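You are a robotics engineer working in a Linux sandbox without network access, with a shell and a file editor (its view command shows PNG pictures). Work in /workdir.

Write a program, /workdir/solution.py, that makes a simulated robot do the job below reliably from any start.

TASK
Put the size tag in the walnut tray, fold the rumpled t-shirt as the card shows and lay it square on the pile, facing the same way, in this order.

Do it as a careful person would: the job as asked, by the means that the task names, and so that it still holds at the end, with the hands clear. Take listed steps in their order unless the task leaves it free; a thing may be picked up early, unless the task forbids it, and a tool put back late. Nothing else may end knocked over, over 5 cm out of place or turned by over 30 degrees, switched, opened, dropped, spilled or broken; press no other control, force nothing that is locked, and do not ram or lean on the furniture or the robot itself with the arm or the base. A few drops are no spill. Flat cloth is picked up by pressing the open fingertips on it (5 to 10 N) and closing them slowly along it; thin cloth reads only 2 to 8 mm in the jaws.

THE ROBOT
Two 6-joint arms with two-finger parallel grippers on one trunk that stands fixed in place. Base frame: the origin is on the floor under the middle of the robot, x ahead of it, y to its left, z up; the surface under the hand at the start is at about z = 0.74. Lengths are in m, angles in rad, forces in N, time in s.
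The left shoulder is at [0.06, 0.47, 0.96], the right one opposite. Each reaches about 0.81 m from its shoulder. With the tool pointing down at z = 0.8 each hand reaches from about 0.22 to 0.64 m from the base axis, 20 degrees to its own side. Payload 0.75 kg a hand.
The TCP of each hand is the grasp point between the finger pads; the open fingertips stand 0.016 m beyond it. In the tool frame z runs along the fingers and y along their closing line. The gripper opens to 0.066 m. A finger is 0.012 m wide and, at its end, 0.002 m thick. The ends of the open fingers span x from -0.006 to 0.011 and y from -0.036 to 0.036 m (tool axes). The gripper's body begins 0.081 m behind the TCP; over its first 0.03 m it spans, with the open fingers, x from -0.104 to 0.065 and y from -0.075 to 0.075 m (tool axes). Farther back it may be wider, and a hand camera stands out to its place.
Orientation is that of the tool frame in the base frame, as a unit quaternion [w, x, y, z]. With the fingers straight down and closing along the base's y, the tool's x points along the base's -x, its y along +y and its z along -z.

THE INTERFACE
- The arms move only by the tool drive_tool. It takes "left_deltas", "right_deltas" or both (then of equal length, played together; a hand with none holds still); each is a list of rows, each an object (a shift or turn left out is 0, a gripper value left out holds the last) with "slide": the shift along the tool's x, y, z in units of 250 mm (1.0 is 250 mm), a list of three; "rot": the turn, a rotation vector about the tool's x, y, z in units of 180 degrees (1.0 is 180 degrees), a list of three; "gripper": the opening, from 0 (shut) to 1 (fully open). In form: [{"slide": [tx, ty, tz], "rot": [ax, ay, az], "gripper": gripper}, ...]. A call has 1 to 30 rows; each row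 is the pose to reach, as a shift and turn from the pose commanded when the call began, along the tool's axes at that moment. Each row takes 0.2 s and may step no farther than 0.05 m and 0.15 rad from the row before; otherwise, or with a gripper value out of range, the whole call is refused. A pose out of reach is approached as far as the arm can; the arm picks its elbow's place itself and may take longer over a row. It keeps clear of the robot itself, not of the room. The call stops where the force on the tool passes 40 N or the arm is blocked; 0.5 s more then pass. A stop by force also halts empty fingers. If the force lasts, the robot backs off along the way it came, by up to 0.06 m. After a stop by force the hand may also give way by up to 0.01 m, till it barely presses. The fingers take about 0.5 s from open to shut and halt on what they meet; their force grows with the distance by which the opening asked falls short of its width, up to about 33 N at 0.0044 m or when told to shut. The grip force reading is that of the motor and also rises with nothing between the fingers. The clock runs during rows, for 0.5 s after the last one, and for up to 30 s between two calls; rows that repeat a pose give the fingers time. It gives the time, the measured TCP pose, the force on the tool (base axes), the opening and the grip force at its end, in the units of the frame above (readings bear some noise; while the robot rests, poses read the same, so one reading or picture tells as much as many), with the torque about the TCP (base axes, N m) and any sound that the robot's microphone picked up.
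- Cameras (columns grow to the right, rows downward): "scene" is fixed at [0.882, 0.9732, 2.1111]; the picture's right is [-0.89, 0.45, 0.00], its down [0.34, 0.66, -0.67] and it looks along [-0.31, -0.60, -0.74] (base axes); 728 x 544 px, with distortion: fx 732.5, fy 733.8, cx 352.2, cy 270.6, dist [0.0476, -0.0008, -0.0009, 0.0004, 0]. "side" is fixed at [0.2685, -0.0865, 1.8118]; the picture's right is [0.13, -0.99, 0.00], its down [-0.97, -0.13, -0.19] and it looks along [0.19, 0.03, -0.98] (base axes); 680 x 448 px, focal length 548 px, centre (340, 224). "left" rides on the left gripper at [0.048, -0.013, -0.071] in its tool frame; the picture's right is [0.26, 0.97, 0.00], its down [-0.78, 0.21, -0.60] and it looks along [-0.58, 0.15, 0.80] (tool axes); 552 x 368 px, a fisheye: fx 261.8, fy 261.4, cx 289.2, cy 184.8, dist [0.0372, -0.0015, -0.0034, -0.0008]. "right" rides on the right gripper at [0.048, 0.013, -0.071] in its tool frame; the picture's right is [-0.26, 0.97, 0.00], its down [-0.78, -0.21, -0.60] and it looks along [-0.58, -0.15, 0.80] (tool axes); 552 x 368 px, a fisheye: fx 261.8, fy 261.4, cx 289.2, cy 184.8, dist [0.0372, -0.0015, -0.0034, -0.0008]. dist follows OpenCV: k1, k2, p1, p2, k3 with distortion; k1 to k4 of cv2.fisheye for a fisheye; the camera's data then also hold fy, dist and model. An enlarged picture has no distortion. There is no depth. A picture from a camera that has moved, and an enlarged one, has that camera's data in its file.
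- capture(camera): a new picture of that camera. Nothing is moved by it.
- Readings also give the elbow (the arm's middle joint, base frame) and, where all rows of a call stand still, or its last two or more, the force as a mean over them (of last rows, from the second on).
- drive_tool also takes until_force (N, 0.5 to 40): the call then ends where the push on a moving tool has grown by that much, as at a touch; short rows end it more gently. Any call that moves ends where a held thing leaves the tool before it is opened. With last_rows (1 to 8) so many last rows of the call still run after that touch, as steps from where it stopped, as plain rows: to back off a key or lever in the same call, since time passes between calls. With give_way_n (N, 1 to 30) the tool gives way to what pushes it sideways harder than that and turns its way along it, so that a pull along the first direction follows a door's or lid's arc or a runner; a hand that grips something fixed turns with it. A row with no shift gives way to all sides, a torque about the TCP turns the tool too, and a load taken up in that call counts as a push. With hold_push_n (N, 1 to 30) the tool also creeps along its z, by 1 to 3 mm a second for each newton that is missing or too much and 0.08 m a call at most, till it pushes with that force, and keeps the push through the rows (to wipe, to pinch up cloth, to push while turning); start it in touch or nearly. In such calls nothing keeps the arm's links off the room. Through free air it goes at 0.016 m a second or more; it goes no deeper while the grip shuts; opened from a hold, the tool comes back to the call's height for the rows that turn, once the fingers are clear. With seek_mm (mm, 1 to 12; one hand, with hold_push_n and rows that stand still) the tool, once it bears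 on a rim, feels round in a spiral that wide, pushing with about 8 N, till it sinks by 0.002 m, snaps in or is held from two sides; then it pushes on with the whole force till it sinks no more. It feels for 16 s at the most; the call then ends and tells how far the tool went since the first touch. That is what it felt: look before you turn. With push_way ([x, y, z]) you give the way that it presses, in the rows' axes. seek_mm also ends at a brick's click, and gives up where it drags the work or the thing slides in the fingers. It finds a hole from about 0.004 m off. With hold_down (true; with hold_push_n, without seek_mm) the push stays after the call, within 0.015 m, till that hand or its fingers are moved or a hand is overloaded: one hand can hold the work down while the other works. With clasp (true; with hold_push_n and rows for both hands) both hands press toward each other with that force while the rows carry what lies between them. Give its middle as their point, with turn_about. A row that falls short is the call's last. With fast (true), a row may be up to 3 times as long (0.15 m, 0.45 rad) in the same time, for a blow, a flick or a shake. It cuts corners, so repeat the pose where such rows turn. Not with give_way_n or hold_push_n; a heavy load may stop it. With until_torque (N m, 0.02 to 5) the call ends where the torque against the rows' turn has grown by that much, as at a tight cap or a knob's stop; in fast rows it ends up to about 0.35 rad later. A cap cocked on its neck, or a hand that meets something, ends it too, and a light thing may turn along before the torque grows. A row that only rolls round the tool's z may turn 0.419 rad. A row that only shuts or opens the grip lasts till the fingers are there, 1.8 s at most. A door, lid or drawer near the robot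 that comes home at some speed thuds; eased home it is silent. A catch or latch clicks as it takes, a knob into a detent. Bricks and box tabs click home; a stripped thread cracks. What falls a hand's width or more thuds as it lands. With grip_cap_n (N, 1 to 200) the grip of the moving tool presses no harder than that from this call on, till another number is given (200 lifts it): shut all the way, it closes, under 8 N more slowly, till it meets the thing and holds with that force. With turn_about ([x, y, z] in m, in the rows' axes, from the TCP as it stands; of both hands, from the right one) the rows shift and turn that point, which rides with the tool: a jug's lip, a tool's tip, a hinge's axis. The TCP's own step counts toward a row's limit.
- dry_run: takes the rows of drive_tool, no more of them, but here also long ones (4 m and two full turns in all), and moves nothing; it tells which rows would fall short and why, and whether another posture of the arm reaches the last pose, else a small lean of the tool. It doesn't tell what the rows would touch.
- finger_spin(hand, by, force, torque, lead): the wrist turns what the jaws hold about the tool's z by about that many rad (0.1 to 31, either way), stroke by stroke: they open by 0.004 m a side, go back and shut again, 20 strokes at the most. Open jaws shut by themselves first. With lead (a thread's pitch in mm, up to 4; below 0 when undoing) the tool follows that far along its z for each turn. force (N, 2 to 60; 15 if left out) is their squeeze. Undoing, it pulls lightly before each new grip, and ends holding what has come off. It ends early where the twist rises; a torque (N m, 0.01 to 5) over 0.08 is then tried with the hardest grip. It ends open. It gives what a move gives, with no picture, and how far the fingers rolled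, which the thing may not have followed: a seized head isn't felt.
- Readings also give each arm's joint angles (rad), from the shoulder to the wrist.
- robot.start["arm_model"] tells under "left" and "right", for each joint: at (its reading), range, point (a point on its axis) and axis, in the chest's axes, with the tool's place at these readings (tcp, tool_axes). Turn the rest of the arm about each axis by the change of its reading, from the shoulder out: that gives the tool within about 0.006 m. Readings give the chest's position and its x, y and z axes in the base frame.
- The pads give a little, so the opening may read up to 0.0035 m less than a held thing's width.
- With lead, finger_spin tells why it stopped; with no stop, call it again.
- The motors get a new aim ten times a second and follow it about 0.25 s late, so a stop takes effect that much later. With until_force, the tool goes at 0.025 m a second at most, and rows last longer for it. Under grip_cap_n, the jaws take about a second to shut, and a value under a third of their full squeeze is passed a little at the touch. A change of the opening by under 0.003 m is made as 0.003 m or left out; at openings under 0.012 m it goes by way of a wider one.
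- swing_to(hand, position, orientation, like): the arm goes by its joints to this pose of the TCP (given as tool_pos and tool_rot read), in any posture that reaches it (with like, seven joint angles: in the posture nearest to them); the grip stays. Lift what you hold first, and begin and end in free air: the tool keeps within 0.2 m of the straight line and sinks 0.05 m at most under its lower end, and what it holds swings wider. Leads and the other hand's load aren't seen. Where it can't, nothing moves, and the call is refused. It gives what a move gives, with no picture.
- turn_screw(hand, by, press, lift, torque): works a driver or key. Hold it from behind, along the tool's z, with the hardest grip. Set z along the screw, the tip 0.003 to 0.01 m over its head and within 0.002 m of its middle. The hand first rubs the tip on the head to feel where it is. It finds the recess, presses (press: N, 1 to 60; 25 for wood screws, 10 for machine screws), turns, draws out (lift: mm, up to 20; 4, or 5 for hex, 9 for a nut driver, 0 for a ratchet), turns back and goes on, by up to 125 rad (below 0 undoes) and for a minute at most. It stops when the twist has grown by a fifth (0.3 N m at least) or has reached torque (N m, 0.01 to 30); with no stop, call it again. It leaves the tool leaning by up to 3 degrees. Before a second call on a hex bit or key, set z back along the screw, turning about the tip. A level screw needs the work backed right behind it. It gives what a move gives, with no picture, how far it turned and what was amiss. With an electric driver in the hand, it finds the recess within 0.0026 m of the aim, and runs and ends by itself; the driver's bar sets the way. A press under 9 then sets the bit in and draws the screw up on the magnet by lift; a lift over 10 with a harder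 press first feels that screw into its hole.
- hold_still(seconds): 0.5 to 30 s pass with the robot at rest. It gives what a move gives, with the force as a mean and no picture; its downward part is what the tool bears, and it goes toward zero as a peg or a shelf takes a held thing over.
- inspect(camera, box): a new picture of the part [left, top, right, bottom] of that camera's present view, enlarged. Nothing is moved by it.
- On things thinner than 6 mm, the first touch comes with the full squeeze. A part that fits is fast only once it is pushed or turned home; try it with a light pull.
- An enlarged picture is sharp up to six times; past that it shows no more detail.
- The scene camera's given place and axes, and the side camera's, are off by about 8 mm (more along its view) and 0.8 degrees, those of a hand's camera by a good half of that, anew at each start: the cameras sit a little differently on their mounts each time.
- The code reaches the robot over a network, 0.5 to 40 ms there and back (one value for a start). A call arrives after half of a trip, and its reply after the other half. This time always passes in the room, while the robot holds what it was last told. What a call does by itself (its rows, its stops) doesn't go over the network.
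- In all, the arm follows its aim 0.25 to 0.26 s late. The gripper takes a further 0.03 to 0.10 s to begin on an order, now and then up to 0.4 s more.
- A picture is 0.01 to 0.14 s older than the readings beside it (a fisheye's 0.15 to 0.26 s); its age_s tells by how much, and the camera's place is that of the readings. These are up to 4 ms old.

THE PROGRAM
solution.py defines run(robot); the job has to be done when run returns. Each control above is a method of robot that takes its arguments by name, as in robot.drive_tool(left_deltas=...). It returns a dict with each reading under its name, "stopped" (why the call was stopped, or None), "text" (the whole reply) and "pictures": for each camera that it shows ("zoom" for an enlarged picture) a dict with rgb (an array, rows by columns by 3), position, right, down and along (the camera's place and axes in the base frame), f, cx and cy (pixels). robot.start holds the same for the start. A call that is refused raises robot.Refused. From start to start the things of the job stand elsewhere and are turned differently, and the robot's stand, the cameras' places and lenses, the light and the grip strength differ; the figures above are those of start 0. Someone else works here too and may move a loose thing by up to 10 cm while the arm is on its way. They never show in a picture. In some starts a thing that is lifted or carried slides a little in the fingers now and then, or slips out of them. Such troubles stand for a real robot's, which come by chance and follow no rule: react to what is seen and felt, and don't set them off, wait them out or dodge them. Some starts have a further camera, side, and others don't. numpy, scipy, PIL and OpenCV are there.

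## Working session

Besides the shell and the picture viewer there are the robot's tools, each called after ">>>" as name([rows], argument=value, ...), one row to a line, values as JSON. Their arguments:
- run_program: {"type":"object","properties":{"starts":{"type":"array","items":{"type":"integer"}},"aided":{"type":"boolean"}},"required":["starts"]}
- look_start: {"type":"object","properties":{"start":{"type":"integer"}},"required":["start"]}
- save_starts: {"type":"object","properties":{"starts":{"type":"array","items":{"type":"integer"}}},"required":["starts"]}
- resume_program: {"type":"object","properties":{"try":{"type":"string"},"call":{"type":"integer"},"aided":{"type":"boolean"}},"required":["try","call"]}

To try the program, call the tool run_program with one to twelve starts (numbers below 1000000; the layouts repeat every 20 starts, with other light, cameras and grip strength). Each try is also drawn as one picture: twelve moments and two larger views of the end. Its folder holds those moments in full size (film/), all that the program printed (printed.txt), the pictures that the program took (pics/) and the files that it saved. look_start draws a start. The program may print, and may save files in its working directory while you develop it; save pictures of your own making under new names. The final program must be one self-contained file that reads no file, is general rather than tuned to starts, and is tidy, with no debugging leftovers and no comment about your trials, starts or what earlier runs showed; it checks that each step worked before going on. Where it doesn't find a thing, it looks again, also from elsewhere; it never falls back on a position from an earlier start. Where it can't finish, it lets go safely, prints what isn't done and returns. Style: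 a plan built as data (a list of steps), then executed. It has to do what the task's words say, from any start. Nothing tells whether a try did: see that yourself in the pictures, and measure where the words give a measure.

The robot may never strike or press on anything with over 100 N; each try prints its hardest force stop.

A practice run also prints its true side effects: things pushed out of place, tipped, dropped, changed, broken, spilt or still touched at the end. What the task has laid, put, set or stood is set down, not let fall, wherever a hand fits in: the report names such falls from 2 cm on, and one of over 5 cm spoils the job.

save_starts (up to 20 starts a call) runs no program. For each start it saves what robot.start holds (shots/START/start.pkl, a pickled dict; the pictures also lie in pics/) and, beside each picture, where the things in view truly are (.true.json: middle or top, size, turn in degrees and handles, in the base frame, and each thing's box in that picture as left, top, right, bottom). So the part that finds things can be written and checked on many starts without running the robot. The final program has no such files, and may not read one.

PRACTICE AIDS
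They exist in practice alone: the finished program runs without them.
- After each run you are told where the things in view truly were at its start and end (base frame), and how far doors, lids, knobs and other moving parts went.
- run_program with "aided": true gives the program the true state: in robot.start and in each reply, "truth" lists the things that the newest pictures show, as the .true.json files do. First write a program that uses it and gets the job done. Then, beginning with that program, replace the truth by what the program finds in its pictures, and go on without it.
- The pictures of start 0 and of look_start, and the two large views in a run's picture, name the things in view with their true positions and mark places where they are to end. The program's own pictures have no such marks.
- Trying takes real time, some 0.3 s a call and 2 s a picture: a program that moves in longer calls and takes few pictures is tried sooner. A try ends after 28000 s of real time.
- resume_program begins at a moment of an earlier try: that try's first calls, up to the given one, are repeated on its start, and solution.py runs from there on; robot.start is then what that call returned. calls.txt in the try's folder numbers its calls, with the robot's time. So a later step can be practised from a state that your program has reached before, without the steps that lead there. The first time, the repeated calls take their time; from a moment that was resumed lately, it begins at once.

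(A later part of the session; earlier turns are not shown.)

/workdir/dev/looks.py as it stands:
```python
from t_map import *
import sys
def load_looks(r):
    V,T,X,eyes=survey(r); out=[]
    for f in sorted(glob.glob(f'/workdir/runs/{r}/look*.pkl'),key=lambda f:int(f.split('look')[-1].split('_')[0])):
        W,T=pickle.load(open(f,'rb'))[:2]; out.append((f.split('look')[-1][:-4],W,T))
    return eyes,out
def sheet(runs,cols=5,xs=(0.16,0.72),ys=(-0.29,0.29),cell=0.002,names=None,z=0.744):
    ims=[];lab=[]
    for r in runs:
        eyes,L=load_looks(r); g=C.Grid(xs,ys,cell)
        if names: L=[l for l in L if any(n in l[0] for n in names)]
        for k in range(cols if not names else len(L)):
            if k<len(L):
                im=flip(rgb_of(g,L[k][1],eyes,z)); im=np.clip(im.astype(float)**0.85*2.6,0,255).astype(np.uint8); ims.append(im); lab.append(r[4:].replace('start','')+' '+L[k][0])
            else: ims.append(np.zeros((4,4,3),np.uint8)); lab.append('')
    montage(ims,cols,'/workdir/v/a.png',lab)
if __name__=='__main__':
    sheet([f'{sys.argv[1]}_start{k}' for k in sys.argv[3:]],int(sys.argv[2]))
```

>>> run_program(starts=[13,11,31,51,8,28,9,29,7,27,19,2], aided=true)

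```text
start 13: the program ran to its end; ended at 143 s after 93 calls; force stops 0; side effects: shirt is still touched; picture: runs/019_start13/film.png
truly, at the start (base frame, m): size tag middle [0.394, -0.37, 0.791], turned -67.0 degrees; walnut tray top [0.341, 0.335, 0.745], turned -58.0 degrees; rumpled green t-shirt middle [0.482, 0.085, 0.773], its own corners (two of the hem, then the upper outer ends) [[0.461, -0.008, 0.742], [0.379, 0.149, 0.745], [0.454, 0.147, 0.741], [0.493, 0.066, 0.741]], the middle of its top edge [0.476, 0.152, 0.742], 18% lying open; folded green t-shirt middle [0.419, -0.367, 0.771], turned -72.0 degrees; walnut tray middle [0.341, 0.335, 0.751], turned -58.0 degrees; folded green t-shirt middle [0.428, -0.357, 0.75], turned -74.0 degrees
truly, at the end (base frame, m): size tag middle [0.394, -0.37, 0.791], turned -67.0 degrees; walnut tray top [0.341, 0.335, 0.745], turned -58.0 degrees; rumpled green t-shirt middle [0.377, 0.007, 0.752], its own corners (two of the hem, then the upper outer ends) [[0.525, 0.04, 0.742], [0.264, 0.033, 0.742], [0.355, -0.037, 0.741], [0.394, -0.057, 0.741]], the middle of its top edge [0.36, -0.134, 0.742], 38% lying open; folded green t-shirt middle [0.428, -0.357, 0.75], turned -74.0 degrees; folded green t-shirt middle [0.419, -0.367, 0.771], turned -72.0 degrees; folding card middle [0.844, 0.036, 0.873], turned -84.0 degrees
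CRASH

start 11: the program ran to its end; ended at 153 s after 91 calls; force stops 0; side effects: shirt is still touched; picture: runs/019_start11/film.png
truly, at the start (base frame, m): size tag middle [0.372, -0.328, 0.791], turned -113.0 degrees; walnut tray top [0.424, 0.411, 0.745], turned -88.0 degrees; rumpled green t-shirt middle [0.397, 0.12, 0.773], its own corners (two of the hem, then the upper outer ends) [[0.319, 0.065, 0.742], [0.363, 0.236, 0.745], [0.417, 0.185, 0.741], [0.392, 0.099, 0.741]], the middle of its top edge [0.436, 0.174, 0.742], 18% lying open; walnut tray middle [0.424, 0.411, 0.751], turned -88.0 degrees; folded green t-shirt middle [0.391, -0.344, 0.771], turned -117.0 degrees; folded green t-shirt middle [0.4, -0.34, 0.75], turned -120.0 degrees
truly, at the end (base frame, m): size tag middle [0.372, -0.328, 0.791], turned -113.0 degrees; walnut tray top [0.424, 0.411, 0.745], turned -88.0 degrees; rumpled green t-shirt middle [0.369, 0.053, 0.75], its own corners (two of the hem, then the upper outer ends) [[0.522, 0.147, 0.753], [0.261, 0.101, 0.743], [0.374, -0.015, 0.741], [0.342, -0.027, 0.745]], the middle of its top edge [0.373, -0.098, 0.742], 39% lying open; folded green t-shirt middle [0.4, -0.34, 0.75], turned -120.0 degrees; folded green t-shirt middle [0.391, -0.344, 0.771], turned -117.0 degrees; folding card middle [0.77, 0.012, 0.873], turned -101.0 degrees
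CRASH

start 31: the program ran to its end; ended at 174 s after 104 calls; force stops 0; side effects: none; picture: runs/019_start31/film.png
truly, at the start (base frame, m): size tag middle [0.372, -0.328, 0.791], turned -113.0 degrees; walnut tray top [0.424, 0.411, 0.745], turned -88.0 degrees; rumpled green t-shirt middle [0.397, 0.12, 0.773], its own corners (two of the hem, then the upper outer ends) [[0.319, 0.065, 0.742], [0.363, 0.236, 0.745], [0.417, 0.185, 0.741], [0.392, 0.099, 0.741]], the middle of its top edge [0.436, 0.174, 0.742], 18% lying open; folded green t-shirt middle [0.391, -0.344, 0.771], turned -117.0 degrees; folded green t-shirt middle [0.4, -0.34, 0.75], turned -120.0 degrees; walnut tray middle [0.424, 0.411, 0.751], turned -88.0 degrees
truly, at the end (base frame, m): size tag middle [0.372, -0.328, 0.791], turned -113.0 degrees; walnut tray top [0.424, 0.411, 0.745], turned -88.0 degrees; rumpled green t-shirt middle [0.431, -0.029, 0.753], its own corners (two of the hem, then the upper outer ends) [[0.409, 0.112, 0.749], [0.299, -0.12, 0.742], [0.517, -0.135, 0.747], [0.479, 0.021, 0.741]], the middle of its top edge [0.575, -0.034, 0.743], 42% lying open; folded green t-shirt middle [0.391, -0.344, 0.771], turned -117.0 degrees; folded green t-shirt middle [0.4, -0.34, 0.75], turned -120.0 degrees

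start 51: the program ran to its end; ended at 212 s after 131 calls; force stops 0; side effects: none; picture: runs/019_start51/film.png
truly, at the start (base frame, m): size tag middle [0.372, -0.328, 0.791], turned -113.0 degrees; walnut tray top [0.424, 0.411, 0.745], turned -88.0 degrees; rumpled green t-shirt middle [0.397, 0.12, 0.773], its own corners (two of the hem, then the upper outer ends) [[0.319, 0.065, 0.742], [0.363, 0.236, 0.745], [0.417, 0.185, 0.741], [0.392, 0.099, 0.741]], the middle of its top edge [0.436, 0.174, 0.742], 18% lying open; folded green t-shirt middle [0.391, -0.344, 0.771], turned -117.0 degrees; folded green t-shirt middle [0.4, -0.34, 0.75], turned -120.0 degrees; walnut tray middle [0.424, 0.411, 0.751], turned -88.0 degrees
truly, at the end (base frame, m): size tag middle [0.372, -0.328, 0.791], turned -113.0 degrees; walnut tray top [0.424, 0.411, 0.745], turned -88.0 degrees; rumpled green t-shirt middle [0.372, 0.064, 0.752], its own corners (two of the hem, then the upper outer ends) [[0.466, 0.127, 0.779], [0.262, 0.107, 0.745], [0.391, 0.026, 0.741], [0.347, -0.039, 0.741]], the middle of its top edge [0.356, -0.083, 0.742], 37% lying open; folded green t-shirt middle [0.391, -0.344, 0.771], turned -117.0 degrees; folded green t-shirt middle [0.4, -0.34, 0.75], turned -120.0 degrees; folding card middle [0.769, 0.013, 0.873], turned -101.0 degrees
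CRASH

start 8: the program ran to its end; ended at 211 s after 130 calls; force stops 1, the hardest at 44 N; side effects: shirt is still touched; picture: runs/019_start8/film.png
truly, at the start (base frame, m): size tag middle [0.501, -0.35, 0.791], turned -86.0 degrees; walnut tray top [0.351, 0.353, 0.745], turned -79.0 degrees; rumpled green t-shirt middle [0.443, 0.085, 0.773], its own corners (two of the hem, then the upper outer ends) [[0.364, 0.033, 0.742], [0.412, 0.203, 0.745], [0.465, 0.15, 0.741], [0.437, 0.064, 0.741]], the middle of its top edge [0.484, 0.139, 0.742], 18% lying open; walnut tray middle [0.351, 0.353, 0.751], turned -79.0 degrees; folded green t-shirt middle [0.525, -0.356, 0.771], turned -91.0 degrees; folded green t-shirt middle [0.536, -0.354, 0.75], turned -94.0 degrees; folding card middle [0.743, 0.002, 0.873], turned -81.0 degrees
truly, at the end (base frame, m): size tag middle [0.501, -0.35, 0.791], turned -86.0 degrees; walnut tray top [0.351, 0.353, 0.745], turned -79.0 degrees; rumpled green t-shirt middle [0.357, 0.051, 0.753], its own corners (two of the hem, then the upper outer ends) [[0.484, 0.088, 0.745], [0.264, 0.07, 0.762], [0.396, -0.014, 0.741], [0.384, 0.014, 0.746]], the middle of its top edge [0.328, -0.074, 0.749], 32% lying open; folded green t-shirt middle [0.536, -0.354, 0.75], turned -94.0 degrees; folded green t-shirt middle [0.525, -0.356, 0.771], turned -91.0 degrees; folding card middle [0.744, 0.002, 0.873], turned -81.0 degrees; walnut tray middle [0.351, 0.353, 0.751], turned -79.0 degrees
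CRASH

start 28: the program ran to its end; ended at 166 s after 99 calls; force stops 1, the hardest at 40 N; side effects: shirt is still touched; picture: runs/019_start28/film.png
truly, at the start (base frame, m): size tag middle [0.501, -0.35, 0.791], turned -86.0 degrees; walnut tray top [0.351, 0.353, 0.745], turned -79.0 degrees; rumpled green t-shirt middle [0.443, 0.085, 0.773], its own corners (two of the hem, then the upper outer ends) [[0.364, 0.033, 0.742], [0.412, 0.203, 0.745], [0.465, 0.15, 0.741], [0.437, 0.065, 0.741]], the middle of its top edge [0.484, 0.139, 0.742], 18% lying open; walnut tray middle [0.351, 0.353, 0.751], turned -79.0 degrees; folded green t-shirt middle [0.526, -0.356, 0.771], turned -91.0 degrees; folded green t-shirt middle [0.536, -0.354, 0.75], turned -94.0 degrees
truly, at the end (base frame, m): size tag middle [0.501, -0.35, 0.791], turned -86.0 degrees; walnut tray top [0.351, 0.353, 0.745], turned -79.0 degrees; rumpled green t-shirt middle [0.374, 0.064, 0.753], its own corners (two of the hem, then the upper outer ends) [[0.446, 0.087, 0.771], [0.283, 0.111, 0.746], [0.336, 0.065, 0.741], [0.363, -0.016, 0.741]], the middle of its top edge [0.367, -0.069, 0.742], 34% lying open; folding card middle [0.743, 0.003, 0.873], turned -81.0 degrees; folded green t-shirt middle [0.536, -0.354, 0.75], turned -94.0 degrees; folded green t-shirt middle [0.526, -0.356, 0.771], turned -91.0 degrees; walnut tray middle [0.351, 0.353, 0.751], turned -79.0 degrees
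CRASH

start 9: the program ran to its end; ended at 147 s after 91 calls; force stops 0; side effects: shirt is still touched; picture: runs/019_start9/film.png
truly, at the start (base frame, m): size tag middle [0.524, -0.396, 0.791], turned -105.0 degrees; walnut tray top [0.559, 0.411, 0.745], turned -56.0 degrees; rumpled green t-shirt middle [0.578, 0.055, 0.773], its own corners (two of the hem, then the upper outer ends) [[0.523, -0.022, 0.742], [0.508, 0.155, 0.745], [0.576, 0.124, 0.741], [0.58, 0.034, 0.741]], the middle of its top edge [0.598, 0.12, 0.742], 18% lying open; folded green t-shirt middle [0.546, -0.409, 0.771], turned -110.0 degrees; folded green t-shirt middle [0.555, -0.406, 0.75], turned -113.0 degrees
truly, at the end (base frame, m): size tag middle [0.524, -0.396, 0.791], turned -105.0 degrees; walnut tray top [0.559, 0.411, 0.745], turned -56.0 degrees; rumpled green t-shirt middle [0.386, 0.015, 0.752], its own corners (two of the hem, then the upper outer ends) [[0.435, 0.027, 0.741], [0.301, 0.073, 0.742], [0.379, -0.006, 0.741], [0.422, -0.045, 0.741]], the middle of its top edge [0.371, -0.109, 0.742], 33% lying open; folded green t-shirt middle [0.555, -0.406, 0.75], turned -113.0 degrees; folded green t-shirt middle [0.546, -0.409, 0.771], turned -110.0 degrees
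CRASH

start 29: the program ran to its end; ended at 209 s after 134 calls; force stops 0; side effects: none; picture: runs/019_start29/film.png
truly, at the start (base frame, m): size tag middle [0.524, -0.396, 0.791], turned -105.0 degrees; walnut tray top [0.559, 0.411, 0.745], turned -56.0 degrees; rumpled green t-shirt middle [0.578, 0.055, 0.773], its own corners (two of the hem, then the upper outer ends) [[0.523, -0.022, 0.742], [0.508, 0.155, 0.745], [0.576, 0.124, 0.741], [0.58, 0.034, 0.741]], the middle of its top edge [0.598, 0.12, 0.742], 18% lying open; walnut tray middle [0.559, 0.411, 0.751], turned -56.0 degrees; folded green t-shirt middle [0.546, -0.409, 0.771], turned -110.0 degrees; folded green t-shirt middle [0.555, -0.406, 0.75], turned -113.0 degrees
truly, at the end (base frame, m): size tag middle [0.524, -0.396, 0.791], turned -105.0 degrees; walnut tray top [0.559, 0.411, 0.745], turned -56.0 degrees; rumpled green t-shirt middle [0.414, -0.055, 0.748], its own corners (two of the hem, then the upper outer ends) [[0.41, 0.039, 0.741], [0.285, -0.083, 0.632], [0.457, -0.068, 0.741], [0.428, 0.115, 0.741]], the middle of its top edge [0.56, -0.067, 0.742], 45% lying open; folded green t-shirt middle [0.546, -0.409, 0.771], turned -110.0 degrees

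start 7: the program ran to its end; ended at 194 s after 122 calls; force stops 0; side effects: shirt is still touched; picture: runs/019_start7/film.png
truly, at the start (base frame, m): size tag middle [0.484, -0.407, 0.791], turned -59.0 degrees; walnut tray top [0.416, 0.365, 0.745], turned -57.0 degrees; rumpled green t-shirt middle [0.49, 0.068, 0.773], its own corners (two of the hem, then the upper outer ends) [[0.425, -0.001, 0.742], [0.433, 0.175, 0.745], [0.496, 0.136, 0.741], [0.489, 0.046, 0.741]], the middle of its top edge [0.518, 0.129, 0.742], 18% lying open; folded green t-shirt middle [0.509, -0.4, 0.771], turned -63.0 degrees; folded green t-shirt middle [0.515, -0.396, 0.75], turned -66.0 degrees; walnut tray middle [0.416, 0.365, 0.751], turned -57.0 degrees
truly, at the end (base frame, m): size tag middle [0.484, -0.407, 0.791], turned -59.0 degrees; walnut tray top [0.416, 0.365, 0.745], turned -57.0 degrees; rumpled green t-shirt middle [0.34, 0.028, 0.753], its own corners (two of the hem, then the upper outer ends) [[0.359, 0.064, 0.748], [0.237, 0.061, 0.742], [0.378, -0.026, 0.741], [0.356, -0.053, 0.741]], the middle of its top edge [0.342, -0.122, 0.742], 35% lying open; folded green t-shirt middle [0.515, -0.396, 0.75], turned -66.0 degrees; folded green t-shirt middle [0.509, -0.4, 0.771], turned -63.0 degrees; folding card middle [0.745, 0.013, 0.873], turned -102.0 degrees
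CRASH

start 27: the program ran to its end; ended at 153 s after 95 calls; force stops 0; side effects: shirt is still touched; picture: runs/019_start27/film.png
truly, at the start (base frame, m): size tag middle [0.484, -0.407, 0.791], turned -59.0 degrees; walnut tray top [0.416, 0.365, 0.745], turned -57.0 degrees; rumpled green t-shirt middle [0.49, 0.068, 0.773], its own corners (two of the hem, then the upper outer ends) [[0.425, -0.001, 0.742], [0.433, 0.175, 0.745], [0.496, 0.136, 0.741], [0.489, 0.046, 0.741]], the middle of its top edge [0.518, 0.129, 0.742], 18% lying open; folded green t-shirt middle [0.509, -0.4, 0.771], turned -63.0 degrees; folded green t-shirt middle [0.515, -0.396, 0.75], turned -66.0 degrees; walnut tray middle [0.416, 0.365, 0.751], turned -57.0 degrees; folding card middle [0.745, 0.013, 0.873], turned -102.0 degrees
truly, at the end (base frame, m): size tag middle [0.484, -0.407, 0.791], turned -59.0 degrees; walnut tray top [0.416, 0.365, 0.745], turned -57.0 degrees; rumpled green t-shirt middle [0.372, 0.055, 0.751], its own corners (two of the hem, then the upper outer ends) [[0.428, 0.083, 0.755], [0.335, 0.151, 0.741], [0.362, 0.018, 0.741], [0.354, -0.032, 0.741]], the middle of its top edge [0.363, -0.088, 0.749], 35% lying open; folding card middle [0.747, 0.013, 0.873], turned -102.0 degrees; folded green t-shirt middle [0.515, -0.396, 0.75], turned -66.0 degrees; folded green t-shirt middle [0.509, -0.4, 0.771], turned -63.0 degrees; walnut tray middle [0.416, 0.365, 0.751], turned -57.0 degrees
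CRASH

start 19: the program ran to its end; ended at 150 s after 91 calls; force stops 0; side effects: shirt is still touched; picture: runs/019_start19/film.png
truly, at the start (base frame, m): size tag middle [0.489, -0.399, 0.791], turned -88.0 degrees; walnut tray top [0.429, 0.316, 0.745], turned -91.0 degrees; rumpled green t-shirt middle [0.527, -0.002, 0.773], its own corners (two of the hem, then the upper outer ends) [[0.48, -0.084, 0.742], [0.447, 0.09, 0.745], [0.518, 0.066, 0.741], [0.531, -0.023, 0.741]], the middle of its top edge [0.54, 0.064, 0.742], 18% lying open; walnut tray middle [0.429, 0.316, 0.751], turned -91.0 degrees; folded green t-shirt middle [0.514, -0.405, 0.771], turned -92.0 degrees; folded green t-shirt middle [0.524, -0.404, 0.75], turned -95.0 degrees
truly, at the end (base frame, m): size tag middle [0.489, -0.399, 0.791], turned -88.0 degrees; walnut tray top [0.429, 0.316, 0.745], turned -91.0 degrees; rumpled green t-shirt middle [0.377, 0.035, 0.732], its own corners (two of the hem, then the upper outer ends) [[0.502, 0.009, 0.742], [0.306, 0.037, 0.693], [0.285, 0.007, 0.575], [0.386, -0.032, 0.741]], the middle of its top edge [0.355, -0.104, 0.742], 38% lying open; folded green t-shirt middle [0.524, -0.404, 0.75], turned -95.0 degrees; folded green t-shirt middle [0.514, -0.405, 0.771], turned -92.0 degrees; walnut tray middle [0.429, 0.316, 0.751], turned -91.0 degrees; folding card middle [0.864, 0.039, 0.873], turned -84.0 degrees
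CRASH

start 2: the program ran to its end; ended at 195 s after 120 calls; force stops 0; side effects: none; picture: runs/019_start2/film.png
truly, at the start (base frame, m): size tag middle [0.398, -0.316, 0.791], turned -54.0 degrees; walnut tray top [0.437, 0.401, 0.745], turned -106.0 degrees; rumpled green t-shirt middle [0.441, 0.088, 0.773], its own corners (two of the hem, then the upper outer ends) [[0.366, 0.03, 0.742], [0.401, 0.203, 0.745], [0.457, 0.155, 0.741], [0.437, 0.067, 0.741]], the middle of its top edge [0.477, 0.145, 0.742], 18% lying open; folded green t-shirt middle [0.421, -0.307, 0.771], turned -59.0 degrees; folded green t-shirt middle [0.427, -0.302, 0.75], turned -61.0 degrees; walnut tray middle [0.437, 0.401, 0.751], turned -106.0 degrees
truly, at the end (base frame, m): size tag middle [0.404, -0.308, 0.791], turned -66.0 degrees; walnut tray top [0.437, 0.401, 0.745], turned -106.0 degrees; rumpled green t-shirt middle [0.458, -0.033, 0.759], its own corners (two of the hem, then the upper outer ends) [[0.531, 0.094, 0.749], [0.466, -0.032, 0.752], [0.425, -0.225, 0.794], [0.43, 0.096, 0.741]], the middle of its top edge [0.544, -0.059, 0.742], 34% lying open; folded green t-shirt middle [0.422, -0.313, 0.771], turned -72.0 degrees; folded green t-shirt middle [0.434, -0.299, 0.75], turned -73.0 degrees; walnut tray middle [0.437, 0.401, 0.751], turned -106.0 degrees
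```

```bash
cd /workdir/dev; for k in 13 11 51 8 28 9 7 27 19; do echo $k $(grep -A30 CRASH ../runs/019_start$k/log.txt | grep -E "solution.py|Failed|Error" | tail -2 | cut -c1-120); done; grep -h -E "STOPPED|note" ../runs/019_start*/log.txt | cut -c1-170 | head; python3 - <<'E'
from looks import *
sheet([f'019_start{k}' for k in (13,11,31,28,9,27,19)],6,xs=(0.18,0.72),ys=(-0.27,0.31))
E
```

```text
13 raise Failed("no room or reach for " + " and ".join(f"the {h} hand at {np.round(p[:3], 2)}" for h, p in wanted.items core.Failed: no room or reach for the left hand at [0.3 0.22 0.91] and the right hand at [0.46 0.22 0.91]
11 raise Failed("no room or reach for " + " and ".join(f"the {h} hand at {np.round(p[:3], 2)}" for h, p in wanted.items core.Failed: no room or reach for the left hand at [0.29 0.22 0.96] and the right hand at [0.45 0.23 0.96]
51 raise Failed("no room or reach for " + " and ".join(f"the {h} hand at {np.round(p[:3], 2)}" for h, p in wanted.items core.Failed: no room or reach for the left hand at [0.28 0.24 0.94] and the right hand at [0.45 0.23 0.94]
8 raise Failed("no room or reach for " + " and ".join(f"the {h} hand at {np.round(p[:3], 2)}" for h, p in wanted.items core.Failed: no room or reach for the left hand at [0.33 0.25 0.92] and the right hand at [0.47 0.2 0.92]
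28 raise Failed("no room or reach for " + " and ".join(f"the {h} hand at {np.round(p[:3], 2)}" for h, p in wanted.items core.Failed: no room or reach for the left hand at [0.29 0.24 0.92] and the right hand at [0.44 0.24 0.92]
9 raise Failed("no room or reach for " + " and ".join(f"the {h} hand at {np.round(p[:3], 2)}" for h, p in wanted.items core.Failed: no room or reach for the left hand at [0.32 0.21 0.92] and the right hand at [0.47 0.2 0.92]
7 raise Failed("no room or reach for " + " and ".join(f"the {h} hand at {np.round(p[:3], 2)}" for h, p in wanted.items core.Failed: no room or reach for the left hand at [0.28 0.25 0.92] and the right hand at [0.43 0.24 0.92]
27 raise Failed("no room or reach for " + " and ".join(f"the {h} hand at {np.round(p[:3], 2)}" for h, p in wanted.items core.Failed: no room or reach for the left hand at [0.32 0.23 0.95] and the right hand at [0.49 0.2 0.95]
19 raise Failed("no room or reach for " + " and ".join(f"the {h} hand at {np.round(p[:3], 2)}" for h, p in wanted.items core.Failed: no room or reach for the left hand at [0.32 0.21 0.93] and the right hand at [0.46 0.22 0.93]
  STOPPED drive_tool 144.1 stopped in row 4 (left hand): the arm was blocked (hand on the other arm); the commanded pose is now the measured one
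  STOPPED drive_tool 158.9 stopped in row 3 (right hand): the force on the tool passed its limit at 40 N (the readings are from after the stop); the commanded pose is now
  note 200.8 ['left hand out of reach, approached as far as the arm can: row 13 (row 13: joint 6 at its end (1 is at the shoulder); short by 0.001 m and 0.157 rad)']
  note 201.5 ['left hand out of reach, approached as far as the arm can: row 1 (row 1: joint 6 at its end (1 is at the shoulder); short by 0.002 m and 0.122 rad)']
  note 202.3 ['left hand out of reach, approached as far as the arm can: row 1 (row 1: joint 6 at its end (1 is at the shoulder); short by 0.002 m and 0.122 rad)']
  note 205.5 ['left hand out of reach, approached as far as the arm can: row 1 (row 1: joint 6 at its end (1 is at the shoulder); short by 0.002 m and 0.122 rad)']
  note 206.3 ['left hand out of reach, approached as far as the arm can: row 1 (row 1: joint 6 at its end (1 is at the shoulder); short by 0.003 m and 0.122 rad)']
  note 209.5 ['left hand out of reach, approached as far as the arm can: row 1 (row 1: joint 6 at its end (1 is at the shoulder); short by 0.001 m and 0.14 rad)']
  note 210.3 ['left hand out of reach, approached as far as the arm can: row 1 (row 1: joint 6 at its end (1 is at the shoulder); short by 0.003 m and 0.122 rad)']
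  STOPPED drive_tool 194.9 stopped in row 1 (left hand): the arm was blocked (hand on the other arm); the commanded pose is now the measured one
```

View /workdir/v/a.png

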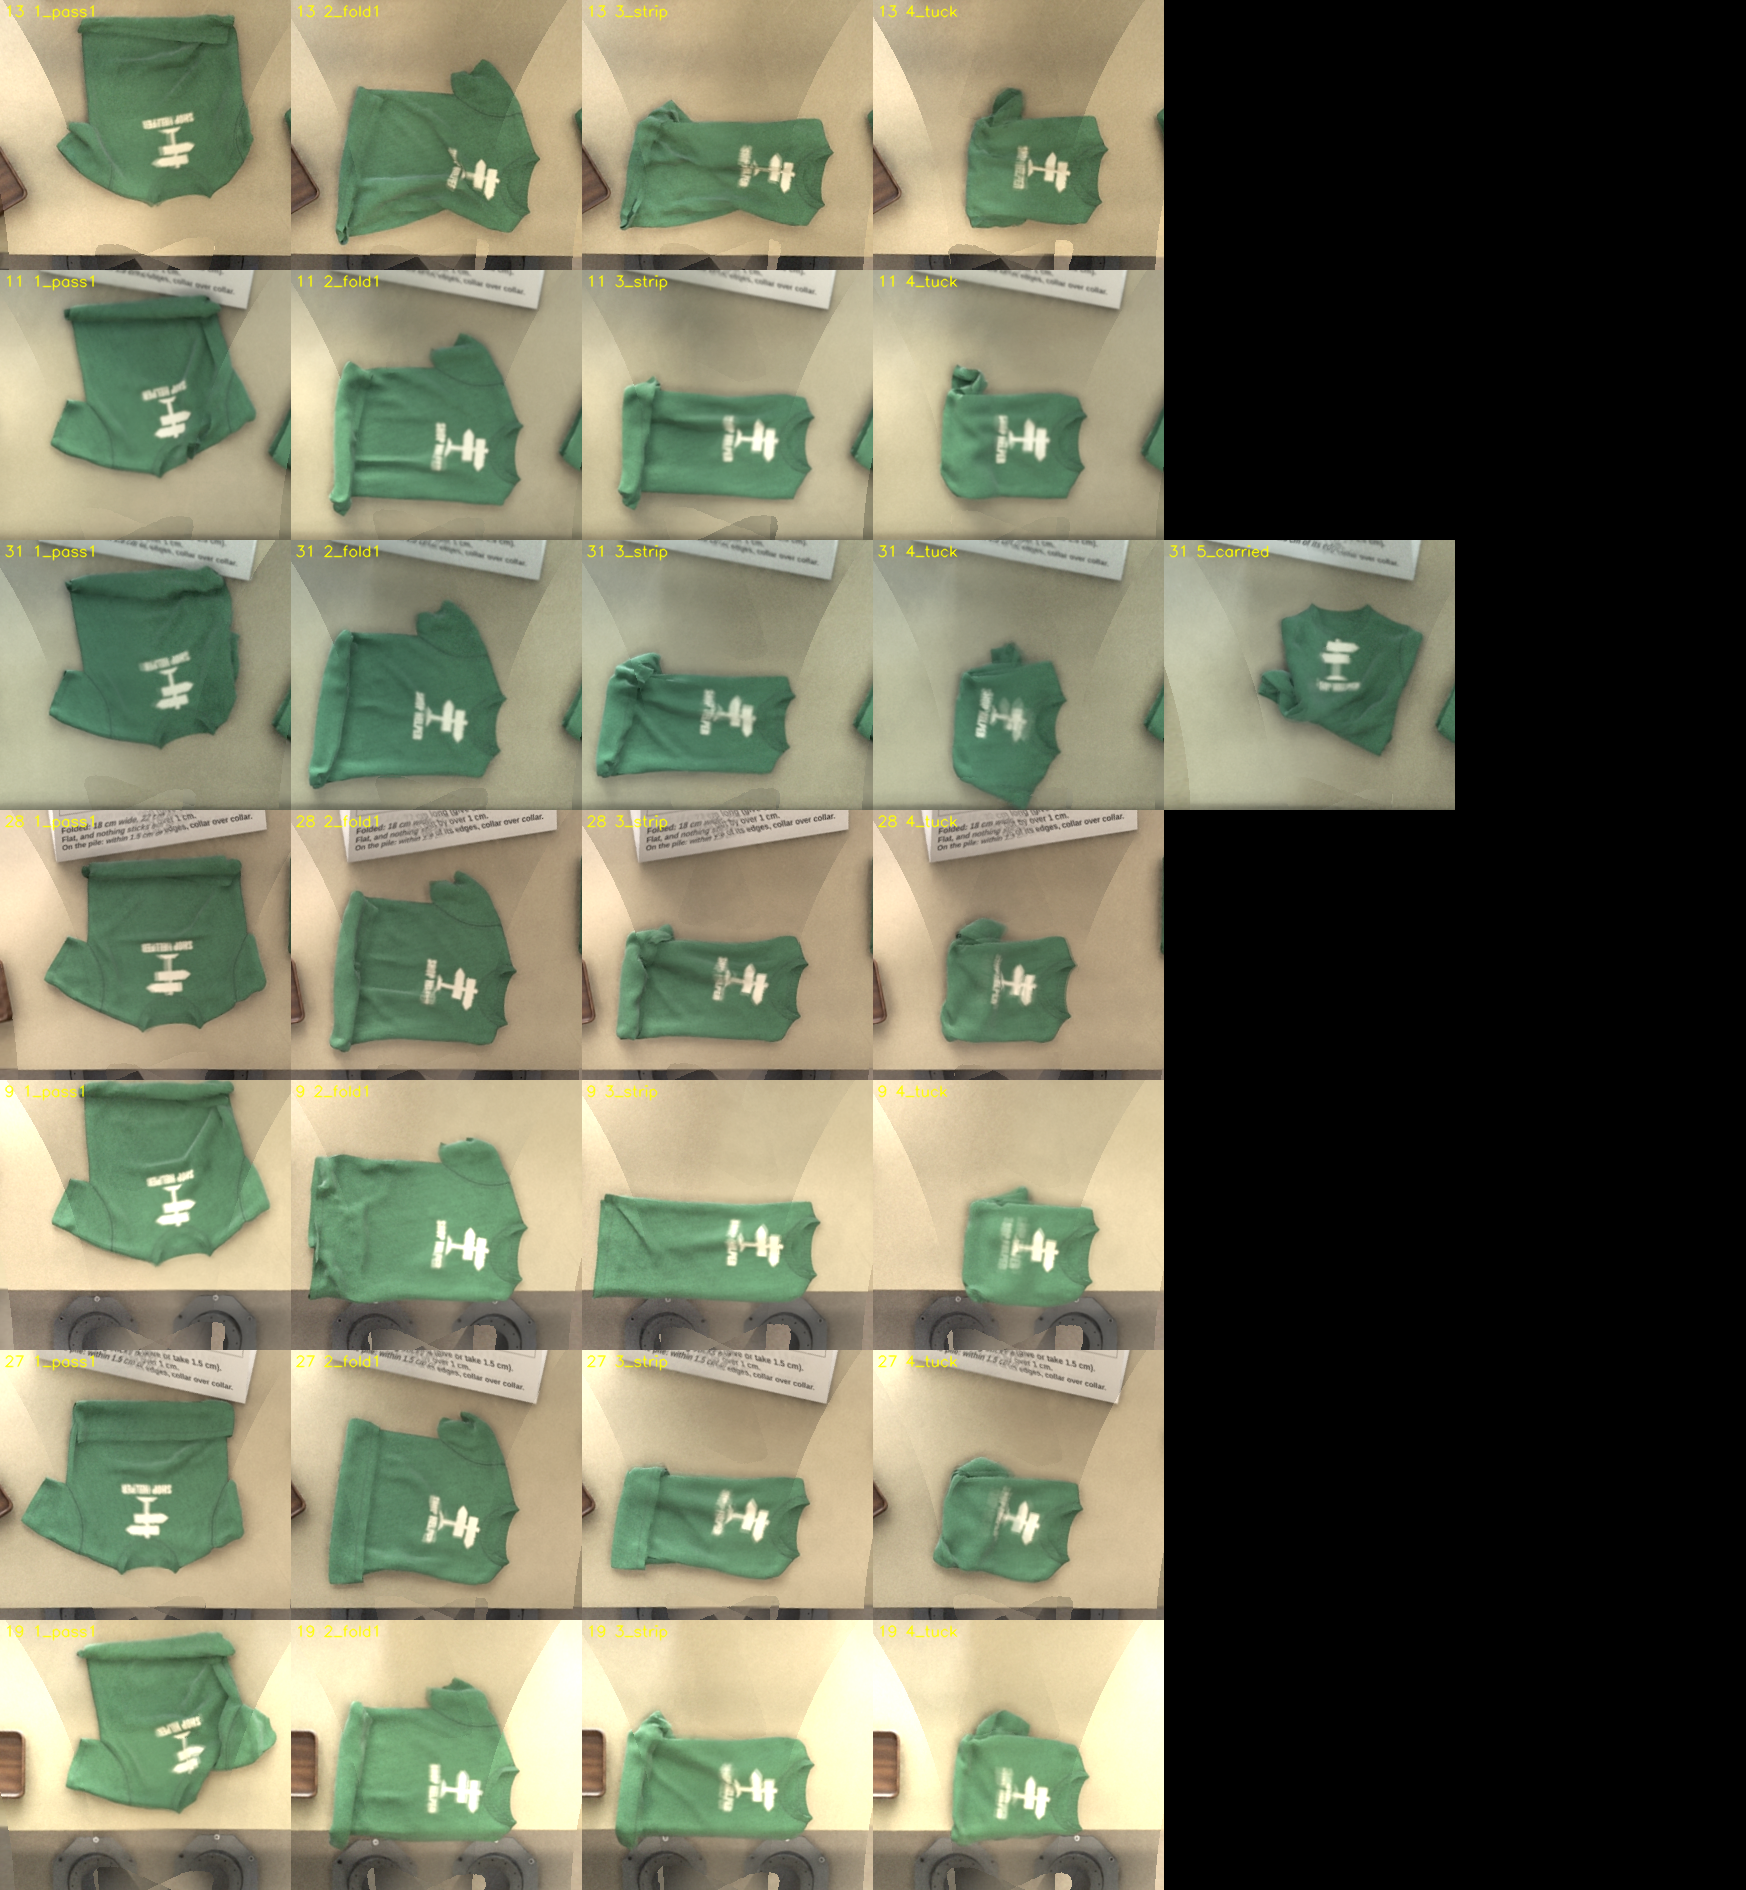

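```bash
cd /workdir/dev; python3 - <<'E'
from looks import *
sheet([f'019_start{k}' for k in (51,8,29,7,2)],8,xs=(0.2,0.72),ys=(-0.25,0.29),cell=0.0022)
E
grep -E "^box|^roll|^==" ../runs/019_start9/log.txt | cut -c1-230; grep -B3 STOPPED ../runs/019_start{8,28,51}/log.txt | cut -c1-260
```

```text
== pass1 t 54.1 own [[0.678, -0.137, 0.745], [0.695, 0.153, 0.742], [0.428, 0.197, 0.744], [0.474, -0.179, 0.741]] neck [0.37, -0.053, 0.742] open 0.76 top 0.773
== fold1 t 86.4 own [[0.555, 0.257, 0.744], [0.285, 0.277, 0.722], [0.402, -0.029, 0.741], [0.59, -0.061, 0.741]] neck [0.377, -0.142, 0.742] open 0.79 top 0.764
== strip t 108.0 own [[0.401, 0.261, 0.742], [0.282, 0.29, 0.73], [0.391, -0.026, 0.741], [0.42, -0.067, 0.741]] neck [0.387, -0.145, 0.742] open 0.57 top 0.765
box [0.3781 0.0657] -92.31521550031916 [0.426  0.1928] [0.4445 0.2071] neck [0.2102 0.0174]
== tuck t 133.6 own [[0.435, 0.028, 0.741], [0.301, 0.073, 0.741], [0.379, -0.006, 0.741], [0.422, -0.044, 0.741]] neck [0.373, -0.119, 0.742] open 0.35 top 0.778
box [0.3703 0.0033] -95.17363822946457 [0.2484 0.2009] [0.2647 0.235 ] neck [0.1216 0.0137]
roll 0.2230750270694517 0.048665111414033096
../runs/019_start8/log.txt-== tuck t 190.0 own [[0.484, 0.088, 0.745], [0.265, 0.071, 0.764], [0.402, -0.01, 0.741], [0.388, 0.017, 0.746]] neck [0.342, -0.086, 0.742] open 0.34 top 0.784
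../runs/019_start8/log.txt-box [0.3581 0.0313] -96.07509161893223 [0.2377 0.2014] [0.2566 0.2294] neck [ 0.1183 -0.0036]
../runs/019_start8/log.txt-poses {'left': array([ 0.2712, -0.06  ,  0.756 , -1.6915, -0.    , -0.    ]), 'right': array([ 0.4238, -0.0762,  0.756 ,  1.4251,  0.    ,  0.    ])}
../runs/019_start8/log.txt:  STOPPED drive_tool 194.9 stopped in row 1 (left hand): the arm was blocked (hand on the other arm); the commanded pose is now the measured one
../runs/019_start8/log.txt-pinch 200.4 {'left': (0.0051, array([0.0323, 0.0191, 0.0037])), 'right': (0.0, array([ 0.0171, -0.019 ,  0.0118]))}
../runs/019_start8/log.txt:  STOPPED drive_tool 204.4 stopped in row 4 (right hand): the force on the tool passed its limit at 44 N (the readings are from after the stop) (hand on the other arm); the commanded pose is now the measured one
--
../runs/019_start28/log.txt-== tuck t 139.7 own [[0.445, 0.09, 0.772], [0.283, 0.113, 0.746], [0.336, 0.066, 0.741], [0.358, -0.012, 0.741]] neck [0.361, -0.074, 0.742] open 0.35 top 0.782
../runs/019_start28/log.txt-box [0.3591 0.0437] -91.31638743399319 [0.2404 0.2016] [0.2659 0.2447] neck [0.1176 0.0046]
../runs/019_start28/log.txt-poses {'left': array([ 0.28  , -0.0533,  0.756 , -1.5728, -0.    , -0.    ]), 'right': array([ 0.4336, -0.0568,  0.756 ,  1.5357,  0.    ,  0.    ])}
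../runs/019_start28/log.txt:  STOPPED drive_tool 144.1 stopped in row 4 (left hand): the arm was blocked (hand on the other arm); the commanded pose is now the measured one
../runs/019_start28/log.txt-pinch 151.6 {'left': (0.0015, array([0.0332, 0.0172, 0.0035])), 'right': (0.0, array([ 0.0224, -0.0163,  0.0113]))}
../runs/019_start28/log.txt-pinch 156.8 {'right': (0.0, array([-0.0045,  0.026 ,  0.0279]))}
../runs/019_start28/log.txt:  STOPPED drive_tool 158.9 stopped in row 3 (right hand): the force on the tool passed its limit at 40 N (the readings are from after the stop); the commanded pose is now the measured one
```

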